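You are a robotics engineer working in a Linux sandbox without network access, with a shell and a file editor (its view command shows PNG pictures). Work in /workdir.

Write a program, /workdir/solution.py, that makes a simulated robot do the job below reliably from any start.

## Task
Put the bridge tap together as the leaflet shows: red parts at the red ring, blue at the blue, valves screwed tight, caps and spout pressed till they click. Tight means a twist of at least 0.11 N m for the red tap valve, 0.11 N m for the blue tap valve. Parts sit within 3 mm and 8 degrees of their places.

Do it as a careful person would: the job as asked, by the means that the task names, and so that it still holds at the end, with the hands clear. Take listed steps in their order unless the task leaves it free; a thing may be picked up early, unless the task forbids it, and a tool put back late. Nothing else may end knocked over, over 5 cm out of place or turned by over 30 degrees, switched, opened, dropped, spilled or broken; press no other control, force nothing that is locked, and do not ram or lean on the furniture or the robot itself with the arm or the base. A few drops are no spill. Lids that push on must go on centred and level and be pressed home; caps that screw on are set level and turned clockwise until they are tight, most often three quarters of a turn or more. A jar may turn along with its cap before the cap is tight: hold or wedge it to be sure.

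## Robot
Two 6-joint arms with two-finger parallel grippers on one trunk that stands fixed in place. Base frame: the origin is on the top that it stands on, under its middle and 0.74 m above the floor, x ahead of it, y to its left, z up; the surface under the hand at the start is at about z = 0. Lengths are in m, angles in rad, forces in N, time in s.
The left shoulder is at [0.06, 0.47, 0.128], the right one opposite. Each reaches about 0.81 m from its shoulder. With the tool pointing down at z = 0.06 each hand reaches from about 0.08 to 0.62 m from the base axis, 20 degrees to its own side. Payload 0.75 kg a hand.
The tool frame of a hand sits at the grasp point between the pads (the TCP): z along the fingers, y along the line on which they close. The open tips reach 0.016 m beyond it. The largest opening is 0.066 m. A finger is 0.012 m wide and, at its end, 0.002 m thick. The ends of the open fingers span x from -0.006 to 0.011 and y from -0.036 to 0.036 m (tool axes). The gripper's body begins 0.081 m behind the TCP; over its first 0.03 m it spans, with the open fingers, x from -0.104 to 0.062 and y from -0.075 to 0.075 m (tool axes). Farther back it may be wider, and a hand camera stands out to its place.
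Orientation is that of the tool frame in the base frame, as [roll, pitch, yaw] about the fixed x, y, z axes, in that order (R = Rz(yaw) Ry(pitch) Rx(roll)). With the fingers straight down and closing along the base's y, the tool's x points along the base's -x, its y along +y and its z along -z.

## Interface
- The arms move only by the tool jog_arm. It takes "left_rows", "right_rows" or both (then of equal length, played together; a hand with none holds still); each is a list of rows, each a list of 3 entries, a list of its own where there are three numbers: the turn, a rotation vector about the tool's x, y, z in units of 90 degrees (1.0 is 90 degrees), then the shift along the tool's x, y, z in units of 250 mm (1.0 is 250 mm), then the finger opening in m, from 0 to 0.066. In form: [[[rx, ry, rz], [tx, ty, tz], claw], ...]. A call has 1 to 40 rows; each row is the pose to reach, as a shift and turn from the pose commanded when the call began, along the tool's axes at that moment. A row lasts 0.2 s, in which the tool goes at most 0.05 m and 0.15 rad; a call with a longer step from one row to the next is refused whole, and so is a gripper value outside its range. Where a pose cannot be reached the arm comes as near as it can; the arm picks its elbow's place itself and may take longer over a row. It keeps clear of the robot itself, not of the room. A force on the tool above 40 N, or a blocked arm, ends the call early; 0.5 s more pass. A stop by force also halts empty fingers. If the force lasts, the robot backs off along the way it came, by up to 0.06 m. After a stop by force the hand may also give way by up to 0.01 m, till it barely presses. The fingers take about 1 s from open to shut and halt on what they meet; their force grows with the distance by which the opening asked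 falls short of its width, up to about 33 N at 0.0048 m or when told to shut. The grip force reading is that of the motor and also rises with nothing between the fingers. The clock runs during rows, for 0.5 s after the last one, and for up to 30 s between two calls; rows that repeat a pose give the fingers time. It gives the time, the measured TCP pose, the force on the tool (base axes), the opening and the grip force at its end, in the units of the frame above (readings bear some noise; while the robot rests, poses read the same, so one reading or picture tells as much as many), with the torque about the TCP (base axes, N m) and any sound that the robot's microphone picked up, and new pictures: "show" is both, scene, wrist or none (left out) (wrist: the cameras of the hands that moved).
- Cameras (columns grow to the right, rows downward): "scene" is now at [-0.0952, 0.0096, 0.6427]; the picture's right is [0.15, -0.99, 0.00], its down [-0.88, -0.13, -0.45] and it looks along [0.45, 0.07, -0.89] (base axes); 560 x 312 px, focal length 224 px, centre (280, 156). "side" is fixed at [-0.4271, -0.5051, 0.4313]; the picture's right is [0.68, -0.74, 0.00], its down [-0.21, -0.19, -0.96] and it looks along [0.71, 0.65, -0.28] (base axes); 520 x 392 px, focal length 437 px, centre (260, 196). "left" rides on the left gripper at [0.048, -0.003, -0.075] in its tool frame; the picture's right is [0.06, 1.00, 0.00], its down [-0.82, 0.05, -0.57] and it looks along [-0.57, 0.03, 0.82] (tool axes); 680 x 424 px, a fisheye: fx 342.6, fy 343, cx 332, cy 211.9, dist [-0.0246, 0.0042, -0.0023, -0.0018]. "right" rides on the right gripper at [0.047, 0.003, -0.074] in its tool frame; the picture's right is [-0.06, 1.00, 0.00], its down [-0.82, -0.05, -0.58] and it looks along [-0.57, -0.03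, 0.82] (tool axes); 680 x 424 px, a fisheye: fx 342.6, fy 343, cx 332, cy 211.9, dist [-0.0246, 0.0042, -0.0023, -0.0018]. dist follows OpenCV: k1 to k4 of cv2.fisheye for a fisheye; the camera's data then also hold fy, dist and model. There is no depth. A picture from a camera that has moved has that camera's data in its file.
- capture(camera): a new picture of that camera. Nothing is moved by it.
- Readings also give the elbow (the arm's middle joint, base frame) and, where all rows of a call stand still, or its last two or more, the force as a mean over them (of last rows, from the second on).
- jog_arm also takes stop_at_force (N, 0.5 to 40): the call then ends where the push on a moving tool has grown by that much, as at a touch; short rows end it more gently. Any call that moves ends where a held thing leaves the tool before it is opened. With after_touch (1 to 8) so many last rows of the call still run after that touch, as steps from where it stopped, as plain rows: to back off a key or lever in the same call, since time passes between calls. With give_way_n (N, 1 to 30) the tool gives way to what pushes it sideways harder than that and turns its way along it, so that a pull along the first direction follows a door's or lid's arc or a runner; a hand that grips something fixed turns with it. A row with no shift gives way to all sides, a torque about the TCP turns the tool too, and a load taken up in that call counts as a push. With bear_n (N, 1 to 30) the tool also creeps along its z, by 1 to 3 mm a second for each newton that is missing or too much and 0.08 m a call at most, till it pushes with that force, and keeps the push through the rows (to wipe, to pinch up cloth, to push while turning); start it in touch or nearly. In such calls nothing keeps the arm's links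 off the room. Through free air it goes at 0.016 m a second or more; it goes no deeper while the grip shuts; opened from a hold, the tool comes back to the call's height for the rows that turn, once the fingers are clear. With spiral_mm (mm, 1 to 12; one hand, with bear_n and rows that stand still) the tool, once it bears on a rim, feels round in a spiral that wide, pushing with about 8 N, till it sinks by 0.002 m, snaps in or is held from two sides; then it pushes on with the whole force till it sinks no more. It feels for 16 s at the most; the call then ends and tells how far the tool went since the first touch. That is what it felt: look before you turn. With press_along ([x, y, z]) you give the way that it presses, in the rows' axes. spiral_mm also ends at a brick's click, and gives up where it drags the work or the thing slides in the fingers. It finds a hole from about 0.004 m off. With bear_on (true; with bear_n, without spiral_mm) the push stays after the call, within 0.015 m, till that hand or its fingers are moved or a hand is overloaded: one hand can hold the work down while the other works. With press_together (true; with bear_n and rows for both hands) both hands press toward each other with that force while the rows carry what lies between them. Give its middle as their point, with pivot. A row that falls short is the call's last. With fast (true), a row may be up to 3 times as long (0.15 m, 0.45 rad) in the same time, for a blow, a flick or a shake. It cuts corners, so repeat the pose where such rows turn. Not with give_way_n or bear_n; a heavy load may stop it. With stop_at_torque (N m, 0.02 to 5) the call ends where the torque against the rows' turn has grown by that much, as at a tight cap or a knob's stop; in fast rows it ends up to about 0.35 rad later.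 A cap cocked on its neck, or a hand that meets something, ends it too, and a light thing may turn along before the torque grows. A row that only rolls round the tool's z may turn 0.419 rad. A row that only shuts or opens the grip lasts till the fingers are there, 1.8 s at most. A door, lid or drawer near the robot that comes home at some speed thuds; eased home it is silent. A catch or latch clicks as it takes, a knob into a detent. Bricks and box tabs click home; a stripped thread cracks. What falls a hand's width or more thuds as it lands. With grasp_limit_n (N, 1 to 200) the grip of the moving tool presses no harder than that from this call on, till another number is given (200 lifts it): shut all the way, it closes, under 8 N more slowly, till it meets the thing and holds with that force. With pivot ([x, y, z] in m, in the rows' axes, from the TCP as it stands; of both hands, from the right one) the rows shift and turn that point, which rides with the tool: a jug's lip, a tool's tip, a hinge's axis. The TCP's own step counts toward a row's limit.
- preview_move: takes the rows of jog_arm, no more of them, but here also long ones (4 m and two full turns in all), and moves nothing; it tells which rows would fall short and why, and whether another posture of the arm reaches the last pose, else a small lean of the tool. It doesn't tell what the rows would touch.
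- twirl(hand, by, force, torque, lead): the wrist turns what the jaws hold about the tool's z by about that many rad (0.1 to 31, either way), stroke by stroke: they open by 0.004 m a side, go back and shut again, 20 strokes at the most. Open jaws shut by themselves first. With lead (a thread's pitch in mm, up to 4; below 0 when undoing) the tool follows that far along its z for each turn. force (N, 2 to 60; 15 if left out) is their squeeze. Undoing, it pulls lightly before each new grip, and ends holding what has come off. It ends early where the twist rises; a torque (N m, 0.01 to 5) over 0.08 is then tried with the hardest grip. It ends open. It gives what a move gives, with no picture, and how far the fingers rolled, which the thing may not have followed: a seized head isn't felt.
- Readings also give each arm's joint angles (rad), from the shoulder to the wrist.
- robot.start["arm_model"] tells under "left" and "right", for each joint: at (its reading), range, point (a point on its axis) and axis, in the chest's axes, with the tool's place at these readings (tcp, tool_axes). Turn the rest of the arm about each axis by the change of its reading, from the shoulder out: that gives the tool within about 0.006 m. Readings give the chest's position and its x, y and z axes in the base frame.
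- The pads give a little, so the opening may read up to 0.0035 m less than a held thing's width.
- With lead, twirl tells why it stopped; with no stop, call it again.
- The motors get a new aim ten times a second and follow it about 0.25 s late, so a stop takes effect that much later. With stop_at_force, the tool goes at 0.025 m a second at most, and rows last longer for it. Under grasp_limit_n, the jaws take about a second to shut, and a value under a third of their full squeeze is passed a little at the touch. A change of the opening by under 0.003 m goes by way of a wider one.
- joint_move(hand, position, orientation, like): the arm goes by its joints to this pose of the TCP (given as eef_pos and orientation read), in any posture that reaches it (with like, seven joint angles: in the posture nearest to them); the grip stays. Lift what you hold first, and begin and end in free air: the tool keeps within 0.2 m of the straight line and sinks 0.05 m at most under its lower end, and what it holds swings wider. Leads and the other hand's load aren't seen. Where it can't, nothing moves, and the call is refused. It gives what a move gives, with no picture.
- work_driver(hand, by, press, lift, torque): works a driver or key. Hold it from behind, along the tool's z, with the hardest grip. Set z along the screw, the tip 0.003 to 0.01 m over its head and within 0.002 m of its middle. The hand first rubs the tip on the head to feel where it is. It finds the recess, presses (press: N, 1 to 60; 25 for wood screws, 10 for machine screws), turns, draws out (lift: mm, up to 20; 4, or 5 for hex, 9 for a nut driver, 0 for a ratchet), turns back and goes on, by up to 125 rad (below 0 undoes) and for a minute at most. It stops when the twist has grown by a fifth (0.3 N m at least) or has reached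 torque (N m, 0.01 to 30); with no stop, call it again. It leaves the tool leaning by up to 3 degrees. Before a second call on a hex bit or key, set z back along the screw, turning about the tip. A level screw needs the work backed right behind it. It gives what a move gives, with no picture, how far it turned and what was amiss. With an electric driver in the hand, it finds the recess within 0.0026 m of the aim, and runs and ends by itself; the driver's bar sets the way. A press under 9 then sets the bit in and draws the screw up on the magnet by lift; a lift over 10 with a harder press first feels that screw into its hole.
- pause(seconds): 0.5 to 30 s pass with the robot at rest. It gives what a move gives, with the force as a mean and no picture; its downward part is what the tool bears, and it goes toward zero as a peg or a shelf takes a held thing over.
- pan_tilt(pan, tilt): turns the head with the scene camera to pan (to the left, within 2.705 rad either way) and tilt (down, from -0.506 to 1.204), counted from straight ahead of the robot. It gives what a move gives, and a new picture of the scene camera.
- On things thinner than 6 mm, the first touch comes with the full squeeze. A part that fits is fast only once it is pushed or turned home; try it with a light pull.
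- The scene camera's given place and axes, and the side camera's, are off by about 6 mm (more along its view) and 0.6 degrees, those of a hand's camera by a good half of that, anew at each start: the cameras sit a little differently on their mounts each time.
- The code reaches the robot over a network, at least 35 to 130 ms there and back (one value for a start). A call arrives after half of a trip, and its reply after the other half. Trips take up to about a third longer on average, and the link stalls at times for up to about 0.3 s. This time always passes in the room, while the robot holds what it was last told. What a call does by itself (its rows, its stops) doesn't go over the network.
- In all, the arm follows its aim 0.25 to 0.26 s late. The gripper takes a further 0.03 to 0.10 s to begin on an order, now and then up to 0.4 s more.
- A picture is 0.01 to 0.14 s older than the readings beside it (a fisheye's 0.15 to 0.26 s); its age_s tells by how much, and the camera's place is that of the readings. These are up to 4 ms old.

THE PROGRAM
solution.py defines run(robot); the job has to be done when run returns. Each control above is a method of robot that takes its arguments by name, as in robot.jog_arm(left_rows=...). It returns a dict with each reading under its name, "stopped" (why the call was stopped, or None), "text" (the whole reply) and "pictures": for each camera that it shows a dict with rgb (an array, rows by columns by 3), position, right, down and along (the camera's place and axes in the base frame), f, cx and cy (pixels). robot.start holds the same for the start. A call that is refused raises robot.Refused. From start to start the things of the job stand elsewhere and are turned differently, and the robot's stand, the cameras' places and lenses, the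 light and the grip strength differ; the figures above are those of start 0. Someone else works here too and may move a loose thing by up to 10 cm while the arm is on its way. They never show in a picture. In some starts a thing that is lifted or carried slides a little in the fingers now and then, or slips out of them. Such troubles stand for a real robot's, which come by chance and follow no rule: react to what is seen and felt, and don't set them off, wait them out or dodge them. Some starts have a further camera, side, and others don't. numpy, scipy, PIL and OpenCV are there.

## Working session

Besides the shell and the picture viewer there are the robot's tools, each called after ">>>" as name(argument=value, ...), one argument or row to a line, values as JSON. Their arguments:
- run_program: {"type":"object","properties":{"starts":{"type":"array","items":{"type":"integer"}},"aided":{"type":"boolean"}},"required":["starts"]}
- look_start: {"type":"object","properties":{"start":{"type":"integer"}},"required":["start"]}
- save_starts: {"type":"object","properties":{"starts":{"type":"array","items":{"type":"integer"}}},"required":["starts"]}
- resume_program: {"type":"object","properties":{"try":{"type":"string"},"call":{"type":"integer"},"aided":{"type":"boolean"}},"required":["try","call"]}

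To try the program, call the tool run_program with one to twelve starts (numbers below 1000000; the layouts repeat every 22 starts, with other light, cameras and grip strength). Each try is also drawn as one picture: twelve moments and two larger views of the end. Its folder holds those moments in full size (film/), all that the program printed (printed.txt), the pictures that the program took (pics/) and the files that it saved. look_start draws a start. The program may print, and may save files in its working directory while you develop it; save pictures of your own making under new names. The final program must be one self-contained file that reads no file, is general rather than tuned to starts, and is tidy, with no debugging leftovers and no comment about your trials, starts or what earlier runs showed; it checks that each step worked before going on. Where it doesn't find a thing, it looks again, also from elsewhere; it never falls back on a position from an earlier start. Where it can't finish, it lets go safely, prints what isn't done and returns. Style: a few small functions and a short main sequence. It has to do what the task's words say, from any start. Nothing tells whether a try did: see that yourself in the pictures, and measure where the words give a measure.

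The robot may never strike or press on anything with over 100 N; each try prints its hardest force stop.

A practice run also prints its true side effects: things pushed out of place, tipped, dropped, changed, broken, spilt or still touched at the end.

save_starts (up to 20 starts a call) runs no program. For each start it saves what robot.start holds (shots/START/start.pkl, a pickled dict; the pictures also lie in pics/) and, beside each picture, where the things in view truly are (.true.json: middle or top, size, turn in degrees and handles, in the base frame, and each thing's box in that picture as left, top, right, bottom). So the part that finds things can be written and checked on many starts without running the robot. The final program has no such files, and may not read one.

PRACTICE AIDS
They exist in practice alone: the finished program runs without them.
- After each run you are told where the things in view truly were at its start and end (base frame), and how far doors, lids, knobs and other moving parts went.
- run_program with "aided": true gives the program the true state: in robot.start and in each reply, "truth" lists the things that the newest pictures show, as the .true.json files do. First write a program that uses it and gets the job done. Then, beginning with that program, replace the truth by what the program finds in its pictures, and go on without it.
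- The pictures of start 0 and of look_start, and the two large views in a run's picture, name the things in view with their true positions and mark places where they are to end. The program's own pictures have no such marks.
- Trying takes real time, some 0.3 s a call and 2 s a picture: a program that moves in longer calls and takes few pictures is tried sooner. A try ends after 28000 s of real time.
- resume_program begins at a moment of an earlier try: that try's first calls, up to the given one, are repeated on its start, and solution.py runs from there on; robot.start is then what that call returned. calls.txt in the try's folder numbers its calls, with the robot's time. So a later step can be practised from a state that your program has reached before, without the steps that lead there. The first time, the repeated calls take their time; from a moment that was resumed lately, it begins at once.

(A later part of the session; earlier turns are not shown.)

```bash
cd /workdir; cat src/10_* src/20_* src/22_*
```

```text
import dataclasses
import functools
import itertools

import cv2
import numpy as np
from scipy import ndimage
from scipy.spatial import KDTree
from scipy.spatial.transform import Rotation

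MM = 1e-3
DEG = np.pi / 180
UP = np.array([0.0, 0.0, 1.0])


class Trouble(Exception):
    """A step did not work out."""


# ---------------------------------------------------------------- poses (4 x 4 matrices)

def frame(place=(0, 0, 0), turn=(0, 0, 0)):
    """The pose with this origin and rotation vector; takes stacks as well."""
    place, turn = np.broadcast_arrays(np.asarray(place, float), np.asarray(turn, float))
    pose = np.zeros(place.shape[:-1] + (4, 4))
    pose[..., :3, :3] = Rotation.from_rotvec(turn.reshape(-1, 3).copy()).as_matrix().reshape(place.shape + (3,))
    pose[..., :3, 3], pose[..., 3, 3] = place, 1
    return pose


def about(axis, angle):
    return frame(turn=np.multiply.outer(angle, np.eye(3)["xyz".index(axis)]))


def inverse(pose):
    return np.linalg.inv(pose)


def origin(pose):
    return pose[..., :3, 3]


def apply(pose, points):
    """Any points through one pose, or a list of points through each of a stack of poses."""
    return np.asarray(points) @ pose[..., :3, :3].swapaxes(-1, -2) + (origin(pose) if pose.ndim == 2 else pose[..., None, :3, 3])


def nudged(pose, change, pivot=None):
    """The pose shifted by change[:3] and turned by change[3:], in its own axes or the pivot's."""
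    step = frame(change[..., :3], change[..., 3:])
    return pose @ step if pivot is None else pivot @ step @ inverse(pivot) @ pose


def difference(pose, other):
    """The change that nudges other onto pose."""
    step = inverse(other) @ pose
    return np.concatenate([origin(step), Rotation.from_matrix(step[..., :3, :3]).as_rotvec()], -1)


def raised(pose, height):
    return frame(np.multiply.outer(height, UP)) @ pose


def dot(vectors, others):
    return np.einsum("...i,...i", vectors, others)


def length(vectors):
    return np.sqrt(dot(vectors, vectors))


def unit(vectors):
    return vectors / (length(vectors)[..., None] + 1e-12)


def bearing(vector):
    return np.arctan2(vector[..., 1], vector[..., 0])


def lean(pose):
    """The angle between a pose's z axis and the vertical."""
    return np.arccos(np.clip(pose[..., 2, 2], -1, 1))


def wrapped(angle, period=2 * np.pi):
    return (angle + period / 2) % period - period / 2


def circle(count):
    return np.arange(count) * 2 * np.pi / count


def products(*stacks):
    """Every chain of one pose from each stack."""
    return functools.reduce(lambda a, b: (a.reshape(-1, 1, 4, 4) @ b).reshape(-1, 4, 4), stacks)


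def pointing(place, heading, tilt=0.0):
    """The tool at a place, fingers down and then raised by tilt toward the heading; one pose for each combination."""
    return products(frame(place), about("z", heading), about("y", np.pi - np.asarray(tilt)))


# ---------------------------------------------------------------- shapes of the things (mm)

class Tube:
    """A surface through a run of rings, each given by its pose and radius; weight is how much its contour counts, seen end on."""

    def __init__(self, poses, radii, weight=1.0):
        self.poses, self.radii, self.weight = poses, radii, weight
        spokes = about("z", np.linspace(0, 2 * np.pi, 41))[:, :3, 0]
        self.grid = origin(poses)[:, None] + radii[:, None, None] * np.einsum("kij,nj->kni", poses[:, :3, :3], spokes)
        self.normals = np.cross(self.grid[1:, 1:] - self.grid[:-1, :-1], self.grid[1:, :-1] - self.grid[:-1, 1:])
        course = unit(np.diff(self.grid[:, 0], axis=0))
        self.sharp = dot(course[1:], course[:-1]) < 0.75

    def moved(self, pose):
        return Tube(pose @ self.poses, self.radii, self.weight)

    def outline(self, eye):
        """The mesh's edges that are silhouettes or creases from there."""
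        grid = self.grid
        front = dot(eye - grid[1:, 1:], self.normals) > 0
        along = front != np.roll(front, 1, axis=1)
        around = (front[1:] != front[:-1]) | (front[1:] & self.sharp[:, None])
        return np.concatenate([np.stack([grid[:-1, :-1], grid[1:, :-1]], 2)[along],
                               np.stack([grid[1:-1, :-1], grid[1:-1, 1:]], 2)[around]])


class Shape:
    """Tubes, and boxes given by two corners."""

    def __init__(self, tubes, boxes=()):
        self.tubes, self.boxes = tubes, boxes
        self.discs = np.concatenate([tube.poses for tube in tubes])
        self.radii = np.concatenate([tube.radii for tube in tubes])
        rims = [MM * polyline([(a, b, z), (x, b, z), (x, y, z), (a, y, z), (a, b, z)], 15) for (a, b, _), (x, y, z) in boxes]
        self.edges = np.reshape([edge for rim in rims for edge in zip(rim, rim[1:])], (-1, 2, 3))
        self.cloud = np.concatenate([tube.grid[:, :-1:3].reshape(-1, 3) for tube in tubes]
                                    + [MM * lattice(low, high, 5) for low, high in boxes if high[2] > low[2]] + rims)
        self.middle, self.size = (self.cloud.max(0) + self.cloud.min(0)) / 2, np.ptp(self.cloud, axis=0).max()

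    def outline(self, eye):
        """Evenly spread points on the contours that show from there, and their directions."""
        pieces = [tube.outline(eye) for tube in self.tubes] + [self.edges]
        weights = [tube.weight ** abs(unit(apply(inverse(tube.poses[0]), eye))[2]) for tube in self.tubes] + [0.5]
        weights = np.repeat(weights, [len(piece) for piece in pieces])
        first, last = np.concatenate(pieces).transpose(1, 0, 2)
        run = np.r_[0, np.cumsum(weights * length(unit(last - eye) - unit(first - eye)))]
        count = int(np.clip(run[-1] / 0.008, 80, 450))
        share, index = np.modf(np.interp((np.arange(count) + 0.5) * run[-1] / count, run, np.arange(len(run))))
        course = (last - first)[index.astype(int)]
        points = first[index.astype(int)] + share[:, None] * course
        rays, axes, gaps = unit(eye - points), self.discs[:, :3, 2], origin(self.discs) - points[:, None]
        reach = dot(gaps, axes) / (rays @ axes.T + 1e-9)
        hidden = ((reach > MM) & (length(rays[:, None] * reach[..., None] - gaps) < self.radii - 0.2 * MM)).any(1)
        return points[~hidden], unit(course[~hidden])


def polyline(corners, step):
    """Points along the corners, at most a step apart."""
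    corners = np.asarray(corners, float)
    legs = [np.linspace(a, b, int(length(b - a) / step) + 1, endpoint=False) for a, b in zip(corners, corners[1:])]
    return np.concatenate(legs + [corners[-1:]])


def lattice(low, high, step):
    """Points that fill a box, at most a step apart."""
    ticks = [np.linspace(a, b, int(np.ceil((b - a) / step)) + 1) for a, b in zip(low, high)]
    return np.array(list(itertools.product(*ticks)))


def lathe(profile, pose=np.eye(4), weight=1.0):
    """A turned piece from its (radius, height) pairs."""
    radii, heights = polyline(profile, 4).T * MM
    return Tube(pose @ frame(np.outer(heights, UP)), radii, weight)


POSTS = {"blue": frame([0.075, 0, 0.0862]), "red": frame([-0.075, 0, 0.0862])}
SOCKET = frame([0, 0, 0.0942])
BODY = Shape([lathe([(27.3, -43), (27.3, -40.7), (20, -36)], post, 0.6) for post in POSTS.values()]
             + [lathe([(19, -36), (19, -10)], post, 0) for post in POSTS.values()]
             + [lathe([(20.1, -10), (20.1, 0), (10.3, 0), (10.3, -1)], post) for post in POSTS.values()]
             + [lathe([(16, -2), (16, 0), (9.35, 0), (9.35, -1)], SOCKET), lathe([(16, -40), (16, -2)], SOCKET, 0),
                lathe([(10, -60), (10, 60)], frame([0, 0, 0.063], [0, np.pi / 2, 0]), 0)],
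             [((-135, -80, 0), (135, 80, 38.8))])
RING = Shape([lathe([(20, -20), (20, -8)])])
BOARD = Shape([lathe([(11, 41), (10.5, 41), (10.5, 40)], frame([x, 0.085, 0])) for x in (-0.045, 0.045)]
              + [lathe([(3, 9), (3, 24), (0, 24)], frame([x, -0.085, 0])) for x in (-0.05, 0.05)],
              [((-125, -150, 9), (125, 150, 9)), ((-90, 60, 9), (90, 110, 41))])
VALVE = Shape([lathe([(0, 0), (6.5, 0), (8.3, 2), (8.4, 12)]), lathe([(8.4, 12), (8.4, 19), (9.8, 20), (9.8, 28)]),
               lathe([(9.8, 28), (12, 28), (12, 40), (11, 40)], weight=0),
               lathe([(11, 40), (10.7, 40), (10.7, 48), (9.8, 50), (8, 51), (3.9, 51)]),
               lathe([(4, 51), (4, 80), (3.6, 81.3), (2.8, 82), (0, 82)])])
SHROUD = Shape([lathe([(13.7, 1), (13.7, 0), (19, 0), (18.5, 17), (16.5, 22), (12, 25), (8, 26)]),
                lathe([(8, 26), (4.7, 26), (4.7, 25)], weight=5), lathe([(4.7, 26), (0, 26)]), lathe([(0, 0), (13.7, 0)])])
HEAD = Shape([lathe([(4.4, 1), (4.4, 0), (10, 0), (11.2, 3), (10.5, 16), (8.8, 20), (4.4, 20), (4.4, 19)]),
              lathe([(0, 0), (4.4, 0)]), lathe([(4.4, 20), (0, 20)])]
             + [lathe([(3.2, 11), (3, 18), (4.9, 25), (4.6, 27), (3, 29), (0, 29)],
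                      about("z", turn) @ frame([0, 0, 0.0125], [0, np.pi / 2, 0])) for turn in circle(4) + np.pi / 4])
CAP = Shape([lathe([(4.2, 1), (4.2, 0), (9.6, 0), (9.6, 10.5), (8.4, 13.3), (5, 15), (0, 15.5)]), lathe([(0, 0), (4.2, 0)])])
ARCH = frame([0, -0.055, 0.112]) @ about("x", np.linspace(0, np.pi, 40)) @ frame([0, 0.055, 0])
SPOUT = Shape([lathe([(0, 0), (8, 0), (9, 1), (9, 29), (14, 29), (14, 38), (9, 44)], weight=2), lathe([(9, 44), (9, 112)]),
               Tube(ARCH, np.full(len(ARCH), 0.009)), lathe([(9, 0), (9, 7), (10.5, 7), (10.5, 26), (0, 26)], ARCH[-1])])
STAND = Shape([lathe([(10, 29), (9.5, 29), (9.5, 28)])],
              [((-165, -245, -5), (85, 55, -5)), ((-20, -20, -5), (20, 20, 29)), ((-12, -122, -5), (12, -98, 86))])
SPOUT_ON_STAND = Shape(SPOUT.tubes, STAND.boxes)

FINGER_EDGES = MM * np.array([[(14.3, 15.3, -15.7), (7.3, 1.2, 18.1)], [(7.3, 0.1, 16.0), (-1.3, 0.1, 15.9)],
                              [(-2.0, 0.1, 15.7), (-24.1, 6.2, -45.1)], [(6.8, 3.8, -26.1), (8.5, 7.0, -40.9)],
                              [(9.7, 6.6, -43.6), (15.5, 7.1, -49.6)], [(15.5, 7.9, -55.8), (3.5, 7.6, -55.9)]])
FINGER_COVER = MM * polyline([(-2, 0, 17), (7, 0, 19), (15, 15, -15), (19, 25, -28), (22, 45, -36), (22, 150, -36),
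                              (-100, 150, -90), (-42, 10, -90), (-24, 6, -45), (-2, 0, 17)], 8)


class Fingers:
    """The edges of the open fingers, in the tool's frame."""

    def __init__(self, opening):
        self.opening = opening

    def outline(self, eye):
        counts = (14, 6, 20, 5, 5, 6)
        points = np.concatenate([np.linspace(*edge, 2 * n + 1)[1::2] for edge, n in zip(FINGER_EDGES, counts)])
        course = np.repeat(unit(FINGER_EDGES[:, 1] - FINGER_EDGES[:, 0]), counts, axis=0)
        return [np.concatenate([half, half * (1, -1, 1)]) for half in (points + (0, self.opening / 2, 0), course)]


HAND_BOXES = [((-15, -75, -98), (15, 75, -72)), ((20, -10, -88), (62, 10, -72)), ((-112, -22, -135), (-65, 22, -92)),
              ((-65, -12, -128), (-20, 12, -85)), ((-35, -30, -230), (20, 30, -110))]


def hand_cloud(opening):
    """Points all over a hand, in the tool's frame."""
    back = np.r_[0:24:4, 24:90:9]
    low, high, thick = (np.interp(back, (0, 32, 66, 88), run) for run in ((-2, -14, -26, -20), (7, 15, 26, 20), (2, 15, 27, 35)))
    corners = itertools.product((low, (low + high) / 2, high), (back / 10, thick))
    finger = MM * np.concatenate([np.c_[x, y, 16 - back] for x, y in corners]) + (0, opening / 2, 0)
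    return np.concatenate([finger, finger * (1, -1, 1)] + [MM * lattice(*box, 24) for box in HAND_BOXES])


class Kind:
    """A kind of part: how it may lie, how it is held and how it goes on. Measures are given in mm and degrees.

    It is held at one of the heights in holds, where it has that width. Its foot goes to the height seat; higher by entry
    it meets what it goes on, and higher by lift it is well clear.
    """

    def __init__(self, name, shape, tips, width, holds, seat, entry, lift, turns=24, sides=24, coloured=False, clicks=False):
        self.name, self.shape, self.coloured, self.clicks = name, shape, coloured, clicks
        self.width, self.opening, self.entry, self.lift = MM * np.array([width, width + 16, entry, lift])
        self.tips = DEG * np.array(tips)
        self.seats = frame(MM * seat * UP) @ about("z", circle(turns) + np.pi / 4 * (turns == 4))
        tilts = np.arange(0, 141, 10) * DEG
        grasps = pointing(MM * np.outer(holds, UP), circle(sides), tilts)
        self.tilts = np.resize(tilts, len(grasps))
        self.grasps = grasps @ frame(np.outer(np.sin(self.tilts), 0.004 * UP) - (0.0025, 0, 0.012))


VALVES = Kind("valve", VALVE, tips=(0, 90), width=24, holds=[37], seat=-22, entry=22, lift=42, coloured=True)
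SHROUDS = Kind("shroud", SHROUD, tips=(0, 25, 90, 180), width=38, holds=[12], seat=0, entry=30, lift=68)
HEADS = Kind("cross head", HEAD, tips=(0, 28, 180), width=29, holds=[12], seat=26, entry=28, lift=42, turns=4, sides=4)
CAPS = Kind("cap", CAP, tips=(0, 90, 137, 180), width=19, holds=[8.5], seat=46, entry=8, lift=23, coloured=True, clicks=True)
SPOUTS = Kind("spout", SPOUT, tips=(-90, 90), width=19, holds=[70, 85, 100], seat=-25, entry=25, lift=42, turns=1, clicks=True)
KINDS = (VALVES, SHROUDS, HEADS, CAPS, SPOUTS)


@dataclasses.dataclass(eq=False)
class Part:
    kind: Kind
    colour: str
    pose: np.ndarray

    @property
    def middle(self):
        return apply(self.pose, self.kind.shape.middle)

    @property
    def cloud(self):
        return apply(self.pose, self.kind.shape.cloud)
```

```bash
cd /workdir; cat src/30_* src/35_*
```

```text
# ---------------------------------------------------------------- pictures

def camera_pose(picture):
    axes = np.transpose([picture["right"], picture["down"], picture["along"]])
    return frame(picture["position"], Rotation.from_matrix(axes).as_rotvec())


def sample(image, pixels, method=cv2.INTER_LINEAR):
    pixels = np.asarray(pixels, np.float32)
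    values = cv2.remap(image, pixels.reshape(-1, pixels.shape[-2], 2), None, method)
    return values.reshape(pixels.shape[:-1] + image.shape[2:])


class View:
    """A picture, the pose of its camera, its edges and the part of it that nothing hides."""

    def __init__(self, picture, pose):
        self.lens, self.pose, self.blurred = picture, pose, {}
        self.focus = np.float32([picture["f"], picture.get("fy", picture["f"])])
        self.centre = np.float32([picture["cx"], picture["cy"]])
        rgb = np.asarray(picture["rgb"], np.float32)
        self.rgb = rgb / max(np.percentile(rgb.mean(2), 70), 1)
        light = np.log(cv2.GaussianBlur(self.rgb, (0, 0), 0.7).mean(2) + 0.5)
        colour = np.log(cv2.GaussianBlur(self.rgb, (0, 0), 1.2) + 0.25)
        self.features = np.dstack([1.5 * light, 4 * (colour[..., 0] - colour[..., 1]), 3 * (colour[..., 1] - colour[..., 2])])
        self.slopes = [cv2.Sobel(self.features, -1, *order, scale=1 / 8) for order in ((1, 0), (0, 1))]
        self.free = np.pad(np.ones(np.array(light.shape) - 6, np.float32), 3)
        self.grid = np.dstack(np.indices(light.shape)[::-1])
        if "dist" in picture:
            self.free *= length(self.grid - self.centre) < picture["f"]

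    def widening(self, angle):
        return np.polyval(np.float32([*self.lens["dist"][::-1], 1]), np.minimum(angle, 1.3) ** 2)

    def pixels(self, points):
        x, y, z = np.float32(np.tensordot(self.pose[:3, :3], points - origin(self.pose), (0, -1)))
        aside = np.sqrt(x * x + y * y) + 1e-9
        angle = np.arctan2(aside, z)
        scale = (angle * self.widening(angle) if "dist" in self.lens else np.tan(np.minimum(angle, 1.5))) / aside
        return np.stack([centre + focus * scale * part for centre, focus, part in zip(self.centre, self.focus, (x, y))], -1)

    def places(self, pixels, height):
        """Where the pixels' rays meet a level plane."""
        offsets = (np.asarray(pixels) - self.centre) / self.focus
        angle = np.arctan(length(offsets))[..., None]
        for _ in range(6 * ("dist" in self.lens)):
            angle = length(offsets)[..., None] / self.widening(angle)
        rays = np.concatenate([unit(offsets) * np.sin(angle), np.cos(angle)], -1) @ self.pose[:3, :3].T
        return origin(self.pose) + rays * (height - self.pose[2, 3]) / np.minimum(rays[..., 2:], -0.01)

    def painted(self, shape, pose):
        """A drawing of a shape with a number for each tube, odd where it would mirror the ceiling."""
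        faces = []
        for index, tube in enumerate(shape.tubes):
            grid, normals = apply(pose, tube.grid), unit(tube.normals) @ pose[:3, :3].T
            pixels, sight = self.pixels(grid), (grid[1:, 1:] + grid[:-1, :-1]) / 2 - origin(self.pose)
            corners = np.stack([pixels[1:, 1:], pixels[1:, :-1], pixels[:-1, :-1], pixels[:-1, 1:]], 2)
            facing = dot(sight, normals)
            numbers = 2 * index + 2 + (sight[..., 2] > 2 * facing * normals[..., 2])
            faces += zip(length(sight)[facing < 0], numbers[facing < 0].tolist(), (16 * corners[facing < 0]).astype(np.int32))
        drawing = np.zeros(self.free.shape, np.uint8)
        for _, number, corners in sorted(faces, key=lambda face: -face[0]):
            cv2.fillConvexPoly(drawing, corners, number, shift=4)
        return drawing

    def hide(self, drawing, margin=3):
        self.free[ndimage.binary_dilation(drawing, iterations=margin)] = 0
        self.blurred = {}

    def tints(self):
        """Masks of what is red, blue or grey beside the wood of the bench."""
        colour = np.log(cv2.GaussianBlur(self.rgb, (0, 0), self.focus[0] / 270) + 0.1)
        warmth = colour[..., :1] - colour[..., 1:]
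        bench = length(self.places(self.grid, 0) - (0.25, 0, 0)) < 0.55
        redness, warmth = np.moveaxis(warmth - np.median(warmth[bench & (self.free > 0)], 0), -1, 0)
        blue = warmth < -0.72
        return {"red": redness > 0.38, "blue": blue, "grey": (warmth < -0.22) & ~ndimage.binary_dilation(blue, iterations=3)}

    def edges(self, blur):
        """The edges' strength and direction, as vectors of the doubled angle."""
        if not self.blurred:
            x, y = self.slopes
            xx, xy, yy = dot(x, x), dot(x, y), dot(y, y)
            self.blurred[0] = np.dstack([xx - yy, 2 * xy]) * (self.free / (xx + yy + 0.05 ** 2))[..., None]
        if blur not in self.blurred:
            self.blurred[blur] = cv2.GaussianBlur(self.blurred[0], (0, 0), blur)
        return self.blurred[blur]

    def agreement(self, pixels, courses, blur):
        """How well contours through these pixels, in these directions, lie on the edges."""
        x, y = np.moveaxis(courses, -1, 0)
        return np.einsum("...ni,i...n", sample(self.edges(blur), pixels), np.array([y * y - x * x, -2 * x * y])) / x.shape[-1]

    def nearest_edges(self, pixels, normals, reach):
        """For each contour point, how far along its normal the best edge lies, and how clear it is."""
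        steps = np.arange(-reach, reach + 0.1, 0.25)
        probes = pixels[:, None] + normals[:, None] * steps[:, None]
        slope = length(sum(sample(self.slopes[i], probes, cv2.INTER_CUBIC) * normals[:, i, None, None] for i in (0, 1)))
        peaks = np.pad((slope[:, 1:-1] > slope[:, :-2]) & (slope[:, 1:-1] >= slope[:, 2:]), ((0, 0), (1, 1)))
        clear = peaks * sample(self.free, probes) * slope ** 2 / (slope ** 2 + 0.04 ** 2)
        best = (clear * np.sqrt(slope) * np.exp(-(steps / reach) ** 2)).argmax(1)
        return steps[best], clear[np.arange(len(best)), best]


class Fit:
    """The pose near a guess at which a shape's contours lie on the edges of some views.

    spread is the guess's uncertainty in mm and degrees, along the guess's axes or the pivot's. change holds how far the
    pose is off the guess in units of that, and then how far two views' pictures are shifted against each other.
    quality is the share of the visible contour that has found an edge.
    """

    def __init__(self, views, shape, guess, spread, pivot=None):
        self.views, self.shape, self.guess, self.pivot = views, shape, guess, pivot
        self.spread = np.multiply(spread, np.repeat([MM, DEG], 3))
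        self.change = np.zeros(8)
        self.search()
        for reach in (4, 3, 2, 2):
            self.refine(reach)

    @property
    def pose(self):
        return nudged(self.guess, self.change[:6] * self.spread, self.pivot)

    def contour(self, view):
        """The contour's pixels, its directions, and the pixels' motion for each unit of change."""
        pose = self.pose
        points, course = self.shape.outline(origin(inverse(pose) @ view.pose))
        pixels = view.pixels(apply(pose, points))
        courses = unit(view.pixels(apply(pose, points + 1e-4 * course)) - pixels)
        near = nudged(self.guess, (self.change[:6] + 0.01 * np.eye(6)) * self.spread, self.pivot)
        play = 1.5 * ((view is self.views[0]) - (view is self.views[-1])) * np.eye(2)[:, None] * np.ones(pixels.shape)
        motion = np.float32(np.r_[100 * (view.pixels(apply(near, points)) - pixels), play])
        return np.float32(pixels + np.tensordot(self.change[6:], play, 1)), courses, motion

    def search(self, count=1000):
        """Evolves a crowd of poses on ever sharper edges."""
        random = np.random.default_rng(0)
        crowd = random.normal(size=(2 * count, 8))
        pixels, _, motion = self.contour(self.views[0])
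        coarsest = np.clip(np.round(min(length(pixels.std(0)), length(motion).max()) / 5), 2, 8)
        for blur in np.minimum((8, 8, 4, 4, 4, 2, 2, 2, 1, 1), coarsest):
            score = 0
            for view in self.views:
                pixels, courses, motion = self.contour(view)
                score += view.agreement(pixels + np.tensordot(np.float32(crowd - self.change), motion, 1), courses, blur)
            best = crowd[np.argsort(-score * np.exp(-0.01 * (crowd ** 2).sum(1)))[:count // 20]]
            self.change = best[0]
            a, b, c = random.choice(best, (3, count))
            young = a + (b - c) * random.uniform(0, 0.75, (count, 1)) + random.normal(0, 0.01 * blur, (count, 8))
            crowd = np.concatenate([best, young])

    def matches(self, view, reach):
        pixels, courses, motion = self.contour(view)
        normals = courses[:, ::-1] * (1, -1)
        return dot(motion, normals).T, sample(view.free, pixels), *view.nearest_edges(pixels, normals, reach)

    def refine(self, reach):
        effect, free, gaps, clear = map(np.concatenate, zip(*(self.matches(view, reach) for view in self.views)))
        step = np.zeros(8)
        for _ in range(8):
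            weights = clear / (1 + (3 * (gaps - effect @ step) / reach) ** 2)
            certainty = effect.T @ (effect * weights[:, None]) / 4 + np.eye(8)
            step = np.linalg.solve(certainty, effect.T @ (weights * gaps) / 4 - self.change)
        self.change = self.change + step
        self.doubt = np.linalg.inv(certainty)[:6, :6] * np.outer(self.spread, self.spread)
        self.quality = weights.sum() / max(free.sum(), 0.2 * len(free))


# ---------------------------------------------------------------- finding things in pictures

@dataclasses.dataclass(eq=False)
class Spot:
    """A patch of a picture that may be a part."""
    view: View
    colour: str
    pixels: np.ndarray

    def place(self, height=0.02):
        return self.view.places(self.pixels.mean(0), np.expand_dims(height, -1))


def disc(view, radius):
    return cv2.getStructuringElement(cv2.MORPH_ELLIPSE, (2 * max(int(radius * view.focus[0] / view.pose[2, 3]), 1) + 1,) * 2)


def bulky(view):
    """The mask of what is neither wood nor small enough for a part."""
    foreign = ndimage.binary_fill_holes(ndimage.binary_closing(sum(view.tints.values()), iterations=2))
    core = cv2.morphologyEx(np.uint8(foreign), cv2.MORPH_OPEN, disc(view, 0.027))
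    return (cv2.dilate(core, disc(view, 0.009)) > 0) & foreign


def shiny(view):
    """The mask of what is light and near a glint."""
    light = view.rgb.max(2)
    glints = (light > 1.35) & (cv2.morphologyEx(light, cv2.MORPH_TOPHAT, disc(view, 0.007)) > 0.45)
    return (cv2.dilate(np.uint8(glints), disc(view, 0.015)) > 0) & (light > 0.5)


def spots_in(view):
    """The small patches of red or blue that have the bench under them, and the shiny grey ones."""
    spots, large = [], bulky(view)
    for colour, mask in view.tints.items():
        grey = colour == "grey"
        mask = mask & (view.free > 0) & (shiny(view) & ~large if grey else True)
        labels, count = ndimage.label(cv2.dilate(np.uint8(mask), disc(view, 0.008 if grey else 0.003)))
        for label in range(1, count + 1):
            patch = (labels == label) & mask
            spot = Spot(view, colour, np.argwhere(patch)[:, ::-1])
            size = np.sqrt(len(spot.pixels)) * length(spot.place() - origin(view.pose)) / view.focus[0]
            stands = not sample(np.uint8(large), view.pixels(spot.place([0, 0.03, 0.06]) * (1, 1, 0))).all()
            if 0.006 < size < (0.1 if grey else 0.04) and view.rgb[patch].max() > 0.4 and stands:
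                spots.append(spot)
    return spots


def scan(view, shape, turns, places):
    """For each turn the place at which the contour lies best on the picture's edges; the best poses come first."""
    found = []
    for turn in turns:
        points, course = shape.outline(apply(inverse(turn), origin(view.pose) - places.mean(0)))
        pixels, ahead = (view.pixels(apply(turn, points + step * course)[::max(len(points) // 60, 1)] + places[:, None])
                         for step in (0, MM))
        scores = view.agreement(pixels, unit(ahead - pixels), 2)
        found.append((scores.max(), frame(places[scores.argmax()]) @ turn))
    return [pose for _, pose in sorted(found, key=lambda entry: -entry[0])]


def find_fixture(view, shape, height):
    """The fit of a large thing that stands level, anywhere before the robot."""
    guesses = scan(view, shape, about("z", circle(60)), lattice((0.05, -0.45, height), (0.5, 0.55, height), 0.012))
    return max((Fit([view], shape, guess, (5, 5, 5, 0.5, 0.5, 3)) for guess in guesses[:8]), key=lambda fit: fit.quality)


def attitudes(shape, tip):
    """The ways in which a shape can lie tipped so far, turned about its middle."""
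    spins = circle(24)[:6] if shape is HEAD else 0
    return products(about("z", circle(int(1 + 23 * abs(np.sin(tip))))), about("y", tip), about("z", spins), frame(-shape.middle))


def likeness(fit, spots):
    """How well a fitted shape accounts for the colours about a spot, summed over the views."""
    total = 0
    for view, spot in zip(fit.views, spots):
        drawing = view.painted(fit.shape, fit.pose)
        near = (length(view.grid - spot.pixels.mean(0)) < 100) & (view.free > 0)
        numbers, looks = drawing[near], (view.features[near] - np.median(view.features[near], 0)) * (0.55, 1, 1)
        explained = sum((looks[numbers == n].sum(0) ** 2).sum() / (numbers == n).sum() for n in np.unique(numbers[numbers > 0]))
        total += explained * (drawing[tuple(spot.pixels.T[::-1])] > 0).mean() ** 2
    return total * fit.quality ** 0.5


def shows_mouth(spot):
    """Whether there is a dark hole in a coloured spot."""
    view = spot.view
    inside = cv2.fillConvexPoly(np.zeros(view.free.shape, np.uint8), cv2.convexHull(spot.pixels), 1)
    light = cv2.GaussianBlur(view.rgb, (0, 0), 1).max(2) * inside
    dark = cv2.morphologyEx(light, cv2.MORPH_BLACKHAT, disc(view, 0.007)) > 0.4 * (light + 0.1)
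    return (dark & ndimage.binary_erosion(inside, iterations=3)).any()


def same_spot(spots, others, wanted):
    """A spot from each of two views that show one thing near a place, and where it is; None if there are none."""
    pairs = [(0.1, None, None)]
    for pair in itertools.product(spots, others):
        a, b = (spot.place(np.arange(0, 0.16, 0.002)) for spot in pair)
        best = length(a - b).argmin()
        if pair[0].colour == pair[1].colour:
            pairs.append((2 * length(a - b)[best] + length(a - wanted)[best], pair, (a + b)[best] / 2))
    return min(pairs, key=lambda entry: entry[0])[1:]


def recognise(spots, height):
    """The part that two spots show, or None."""
    colour, mouth, large = spots[0].colour, any(map(shows_mouth, spots)), np.ptp(spots[0].pixels, axis=0).max() > 140
    views, fits = [spot.view for spot in spots], []
    for kind, tip in [(kind, tip) for kind in KINDS for tip in kind.tips if kind.coloured == (colour != "grey")]:
        if kind is CAPS and (tip == 0 if mouth else tip > 2) or kind is SPOUTS and not large:
            continue
        shape, turns = kind.shape, attitudes(kind.shape, tip)
        for spot in spots:
            middle = spot.place(max(height - 0.005, -apply(turns[0], shape.cloud)[:, 2].min()))
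            guess = scan(spot.view, shape, turns, middle + shape.size * lattice((-0.5, -0.5, 0), (0.5, 0.5, 0), 0.035))[0]
            fit = Fit(views, shape, guess, (3, 3, 4) + (6 if tip % np.pi else 3,) * 2 + (6,), guess @ frame(shape.middle))
            fits.append((likeness(fit, spots) * (1.05 if tip == 0 else 1), kind, fit))
    _, kind, fit = max(fits, key=lambda entry: entry[0])
    if lean(fit.pose) < 10 * DEG and kind is not VALVES:
        fit = Fit(views, kind.shape, frame(origin(fit.pose), bearing(fit.pose[:, 0]) * UP), (2, 2, 2, 0.1, 0.1, 3))
    return Part(kind, colour, fit.pose) if fit.quality > 0.22 else None
```

```bash
cd /workdir; cat src/40_* src/50_*
```

```text
# ---------------------------------------------------------------- the arms

UPPER_ARM, FOREARM, HAND, CRANK = 0.30585, 0.3, 0.1997, 0.19595
LOWEST, HIGHEST = np.array([(-2.9, 2.9), (-1.7, 1.15), (0.65, 2.9), (-2.0, 2.0), (0.25, 2.05), (-2.85, 2.85)]).T
PARKED = np.array([0, -0.31, 1.65, 0, 1.8, 0])
OPEN = 0.066


def eased(rows):
    """Shares of a way that takes so many rows at full pace, with a slow start and end."""
    steps = np.r_[0.3, np.ones(int(rows)), 0.5, 0.2, 0.05]
    return np.cumsum(steps) / steps.sum()


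class Arm:
    """One arm. Its poses and joints are true ones: the readings with the joints' offsets and the shoulder's shift added."""

    def __init__(self, robot, name, errors):
        self.robot, self.name, self.reply = robot, name, robot.start
        self.shoulder = np.array([0.06, 0.47 if name == "left" else -0.47, 0.128])
        self.offsets, self.shift, self.slack, self.trim = errors[:6], errors[6:], np.zeros(3), np.zeros(3)
        self.aim, self.sure, self.goal, self.claw = self.read_pose, False, self.joints, OPEN
        self.given_mount = self.mount = inverse(self.read_pose) @ camera_pose(robot.start["pictures"][name])
        self.load = None

    def forward(self, joints):
        waist, lift, bend, twist, pitch, roll = np.moveaxis(joints, -1, 0)
        return (frame(self.shoulder + self.shift) @ about("z", waist) @ about("y", lift + CRANK) @ frame(UPPER_ARM * UP)
                @ about("y", bend - CRANK) @ frame(FOREARM * UP)
                @ about("z", twist) @ about("y", pitch) @ about("z", roll) @ frame(HAND * UP))

    def solve(self, pose):
        """The joints for a pose; where it is too far, those of the stretched arm."""
        wrist = origin(pose) - HAND * pose[..., :3, 2] - self.shoulder - self.shift
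        bend = np.arccos(np.clip((length(wrist) ** 2 - UPPER_ARM ** 2 - FOREARM ** 2) / (2 * UPPER_ARM * FOREARM), -1, 1))
        lift = (np.arctan2(length(wrist[..., :2]), wrist[..., 2])
                - np.arctan2(FOREARM * np.sin(bend), UPPER_ARM + FOREARM * np.cos(bend)))
        hand = about("y", -lift - bend) @ about("z", -bearing(wrist)) @ pose
        return np.stack([bearing(wrist), lift - CRANK, bend + CRANK, bearing(hand[..., 2]), lean(hand),
                         np.arctan2(hand[..., 2, 1], -hand[..., 2, 0])], -1)

    def effort(self, poses):
        """How awkward poses are for this arm: endless beyond its joints' ranges, high where it is stretched."""
        joints = self.solve(poses)
        _, _, bend, twist, _, roll = np.moveaxis(joints, -1, 0)
        effort = (np.maximum(1.5 - bend, 0) / 0.4) ** 2 + 0.5 * twist ** 2 + 0.05 * roll ** 2
        return np.where(((joints > LOWEST) & (joints < HIGHEST)).all(-1), effort, np.inf)

    def reading(self, what):
        return self.reply[f"{self.name}_{what}"]

    @property
    def read_pose(self):
        return frame(self.reading("eef_pos"), Rotation.from_euler("xyz", self.reading("orientation")).as_rotvec())

    @property
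    def joints(self):
        return self.solve(frame(self.shift) @ self.read_pose) + self.offsets

    @property
    def pose(self):
        return self.forward(self.joints)

    @property
    def lag(self):
        return origin(self.pose) - origin(self.forward(self.goal))

    @property
    def cloud(self):
        return hand_cloud(self.claw) if self.load is None else np.r_[hand_cloud(self.load.kind.width), self.load.cloud[::5]]

    def aim_for(self, joints):
        """What to ask for, so that weight and friction leave the arm there; slack is the way each big joint last turned."""
        out = UPPER_ARM * np.sin(joints[1] + CRANK) + FOREARM * np.sin(joints[1] + joints[2])
        sag = 1e-3 * (np.array([0, 43 * out, 8]) - self.slack * (1.2, 31 * out, 7))
        return frame(self.trim - self.shift) @ self.forward(joints - self.offsets - np.r_[sag, 0, 0, 0])

    def follow(self, path, **options):
        """Goes through joint values. Tells whether nothing stopped it."""
        aims = [self.aim]
        for joints in path:
            self.slack = np.clip(self.slack + (joints - self.goal)[:3] / 0.002, -1, 1)
            self.goal = joints
            step = difference(self.aim_for(joints), aims[-1])
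            count = int(max(length(step[:3]) / 0.047, length(step[3:]) / 0.145)) + 1
            aims.extend(nudged(aims[-1], np.outer(np.arange(1, count + 1) / count, step)))
        for first in range(0, len(aims) - 1, 40):
            rows = [[(step[3:] / (np.pi / 2)).tolist(), (step[:3] / 0.25).tolist(), float(self.claw)]
                    for step in difference(np.array(aims[first + 1:first + 41]), aims[first])]
            self.reply = self.robot.jog_arm(**{f"{self.name}_rows": rows}, **options)
            if self.reply["stopped"] or "out of reach" in self.reply["text"]:
                self.aim, self.sure, self.goal, self.trim = self.read_pose, False, self.joints, np.zeros(3)
                return False
        self.aim = aims[-1]
        return True

    def line(self, pose, pace=0.02):
        """Goes straight to a pose, at most pace a row."""
        start = self.forward(self.goal)
        step = difference(pose, start)
        shares = eased(max(length(step[:3]) / pace, length(step[3:]) / 0.1))
        arrived = self.follow(self.solve(nudged(start, np.outer(shares, step))))
        self.check_load()
        if not arrived:
            raise Trouble(f"the {self.name} hand was held up")

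    def paced(self, corners):
        """Joint values along straight legs between some, a row apart."""
        path = polyline(corners, 0.05)
        steps = difference(self.forward(path[1:]), self.forward(path[:-1]))
        rows = np.r_[0, np.cumsum(np.maximum(length(steps[:, :3]) / (0.025 if self.load else 0.04), length(steps[:, 3:]) / 0.13))]
        return np.transpose([np.interp(eased(rows[-1]) * rows[-1], rows, joint) for joint in path.T])

    def correct(self, share=0.7):
        """In free air: from the next move on, makes up for what the tool has come to rest beside its goal."""
        self.trim = self.trim - np.multiply(share, self.lag)

    def reset(self):
        """In free air: gives the robot an aim that is known."""
        self.goal, self.slack, self.trim = self.joints, np.zeros(3), np.zeros(3)
        aim = self.aim_for(self.goal)
        self.reply = self.robot.joint_move(hand=self.name, position=origin(aim).tolist(), like=list(self.reading("joint angles")),
                                           orientation=Rotation.from_matrix(aim[:3, :3]).as_euler("xyz").tolist())
        self.aim, self.sure = aim, True

    def grip(self, opening):
        self.claw = opening
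        self.follow([self.goal])
        return self.reading("grip_width")

    def check_load(self):
        if self.load and self.reading("grip_width") < 0.004:
            lost, self.load = self.load, None
            raise Trouble(f"the {lost.kind.name} has left the fingers")

    def look(self):
        """A new view of the hand's camera, without the fingers."""
        picture = self.robot.capture(camera=self.name)["pictures"][self.name]
        readings = self.solve(frame(self.shift) @ camera_pose(picture) @ inverse(self.given_mount))
        tool = self.forward(readings + self.offsets)
        view = View(picture, tool @ self.mount)
        view.readings, view.tool = readings, tool
        for side in (1, -1):
            corners = view.pixels(apply(tool, (FINGER_COVER + (0, self.reading("grip_width") / 2, 0)) * (1, side, 1)))
            view.hide(cv2.fillPoly(np.zeros(view.free.shape, np.uint8), [corners.astype(np.int32)], 1))
        return view

    def look_at_load(self, spread):
        """Measures how the load sits in the fingers. Gives the view, without the load."""
        view, shape = self.look(), self.load.kind.shape
        fit = max((Fit([view], shape, view.tool @ self.load.pose, np.multiply(spread, doubt), view.tool @ frame(0.01 * UP))
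                   for doubt in (1, 3)), key=lambda fit: fit.quality / fit.spread[0] ** 0.15)
        if fit.quality < 0.18:
            raise Trouble(f"the {self.load.kind.name} does not sit right in the fingers")
        self.load.pose = inverse(view.tool) @ fit.pose
        view.hide(view.painted(shape, fit.pose))
        return view

    def find_mount(self):
        """Measures where the camera sits on the hand by the outline of the open fingers."""
        view = View(self.robot.capture(camera=self.name)["pictures"][self.name], self.given_mount)
        fit = Fit([view], Fingers(self.reading("grip_width")), np.eye(4), (3, 3, 4, 0.3, 0.3, 0.3))
        self.mount = inverse(fit.pose) @ self.given_mount


# ---------------------------------------------------------------- the bench

ROBOT_BOXES = [((-30, -30, 0), (30, 30, 650)), ((-45, -45, 0), (45, 45, 60)),
               ((0, 410, 0), (120, 530, 150)), ((0, -530, 0), (120, -410, 150))]


def on_table(x, y, yaw):
    return frame([x, y, 0], yaw * UP)


def backed(pose, distance):
    return pose @ frame(np.multiply.outer(distance, -UP))


def cramp(obstacles, poses, cloud, floor):
    """For each pose, a cost that grows as a hand comes near to the obstacles or the floor, and leaps where it would touch."""
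    points = apply(poses, cloud)
    gaps = np.minimum(obstacles.query(points, distance_upper_bound=0.035)[0], points[..., 2] - floor + 0.007)
    room = (gaps - 0.003 - 0.06 * length(cloud[:, ::2] - (0.003, 0.016))).min(-1)
    return 4 * np.maximum(1 - room / 0.009, 0) ** 2 + 20 * (room < 0)


class Bench:
    """The robot and what is known of the table. A Kalman filter holds the arms' errors and the body's place."""

    def __init__(self, robot):
        self.robot = robot
        self.state = np.zeros(21)
        self.doubt = np.diag(np.r_[[0.015, 0.02, 0.02, 0.05, 0.05, 0.05, 0.004, 0.002, 0.005] * 2, 0, 0, 0] ** 2)
        self.arms = [Arm(robot, "left", self.state[:9]), Arm(robot, "right", self.state[9:18])]
        self.tap, self.parts, self.fixtures = BODY, [], {}
        self.walls, self.body_seen = np.zeros((0, 3)), False

    @property
    def body(self):
        return on_table(*self.state[18:])

    def guess_body(self, pose):
        self.state[18:] = *origin(pose)[:2], bearing(pose[:, 0])
        self.doubt[18:], self.doubt[:, 18:] = 0, 0
        self.doubt[18:, 18:] = np.diag([0.01, 0.01, 0.04]) ** 2

    def learn(self, arm, fit):
        """Takes in a sighting of the body."""
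        view, first = fit.views[0], 9 * self.arms.index(arm)
        seen = inverse(view.tool) @ fit.pose

        def mismatch(state):
            tool = frame(state[first + 6:first + 9] - arm.shift) @ arm.forward(view.readings + state[first:first + 6])
            return difference(tool @ seen, on_table(*state[18:]))

        noise = fit.doubt + np.diag(np.repeat([0.7 * MM, 0.25 * DEG], 3) ** 2)
        state = self.state
        for _ in range(3):
            effect = np.transpose([mismatch(state + step) - mismatch(state) for step in 1e-5 * np.eye(21)]) / 1e-5
            gain = self.doubt @ effect.T @ np.linalg.inv(effect @ self.doubt @ effect.T + noise)
            state = self.state - gain @ (mismatch(state) + effect @ (self.state - state))
        self.state[:] = state
        self.doubt -= gain @ effect @ self.doubt

    def nearest_arm(self, place):
        return min(self.arms, key=lambda arm: length(place - arm.shoulder))

    def obstacles(self, above=0.016):
        clouds = [apply(pose, shape.cloud) for shape, pose in {**self.fixtures, self.tap: self.body}.items()]
        points = np.concatenate(clouds + [part.cloud for part in self.parts] + [self.walls]
                                + [MM * lattice(*box, 12) for box in ROBOT_BOXES])
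        return KDTree(points[points[:, 2] > above])

    def costs(self, arm, kind, poses, floor=0.0):
        """How hard it is for an arm to take or leave a part with its tool at these poses."""
        distinct, index = np.unique(poses.round(6).reshape(-1, 4, 4) + 0, axis=0, return_inverse=True)
        stations = [distinct, raised(distinct, kind.lift), backed(distinct, 0.05)]
        costs = np.mean([arm.effort(station) for station in stations], 0)
        hand, obstacles = hand_cloud(kind.opening), self.obstacles(max(floor + 0.004, 0.016))
        costs[apply(distinct, hand[::7])[..., 2].min(-1) < floor - 0.005] = np.inf
        able = np.isfinite(costs)
        costs[able] += np.max([cramp(obstacles, station[able], hand, floor) for station in stations], 0)
        return costs[index].reshape(poses.shape[:-2])

    def route(self, arm, joints):
        """The shortest of some ways over the things that keeps well clear of them."""
        def exits(end):
            back = arm.solve(backed(arm.forward(end), 0.06))
            return [[end]] + [[end, start, start - np.eye(6)[1] * rise] for start in (end, back) for rise in (0.07, 0.15, 0.3, 0.6)]

        paths = sorted((arm.paced(out + back[::-1]) for out in exits(arm.goal) for back in exits(joints)), key=len)
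        obstacles, cloud, costs = self.obstacles(), arm.cloud, []
        for path in paths:
            poses = arm.forward(polyline(path, 0.03))
            near_end = np.min([length(difference(poses, end) * np.repeat([1, 0.1], 3)) for end in poses[[0, -1]]], 0)
            sunk = raised(poses, -np.minimum(near_end / 4, 0.012))
            costs.append((cramp(obstacles, sunk, cloud, 0.01) * np.minimum(near_end / 0.02, 1)).max() + 0.05 * len(path))
            if min(costs) <= 0.05 * len(path):
                break
        return paths[np.argmin(costs)]

    def go(self, arm, joints):
        for _ in range(3):
            if not arm.sure:
                arm.reset()
            arm.trim = np.zeros(3)
            arrived = arm.follow(self.route(arm, joints))
            arm.check_load()
            if arrived:
                return
        raise Trouble(f"the {arm.name} hand does not get where it should")

    def park(self, but=None):
        for arm in self.arms:
            if arm is not but and not np.allclose(arm.goal, PARKED):
                self.go(arm, PARKED)

    def travel(self, arm, pose):
        self.park(but=arm)
        self.go(arm, arm.solve(pose))

    def look_at(self, arm, place, earlier=(), distance=0.12):
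        """A view of a place by an empty hand, from another side than the earlier views."""
        poses = products(pointing(place, circle(20), np.arange(-1, 5) / 4), backed(np.eye(4), distance + np.arange(4) * 0.035))
        rays, obstacles = origin(poses @ arm.mount) - place, self.obstacles()
        costs = arm.effort(poses) + 2 * cramp(obstacles, raised(poses, -0.01), hand_cloud(OPEN), 0.09)
        costs += length(rays) / 0.03 + ((np.arccos(unit(rays)[:, 2]) - 0.5) / 0.25) ** 2
        costs += 8 * (obstacles.query(place + np.multiply.outer(np.linspace(0.3, 1, 20), rays))[0].min(0) < 0.018)
        for view in earlier:
            costs += 25 * np.maximum(1 - length(unit(rays) - unit(origin(view.pose) - place)) / 0.85, 0) ** 2
        if not np.isfinite(costs.min()):
            raise Trouble("a place is out of the hands' sight")
        arm.claw = OPEN
        self.travel(arm, poses[costs.argmin()])
        return arm.look()

    def look_twice(self, arm, place, distance=0.12):
        first = self.look_at(arm, place, (), distance)
        return [first, self.look_at(arm, place, [first], distance)]
```

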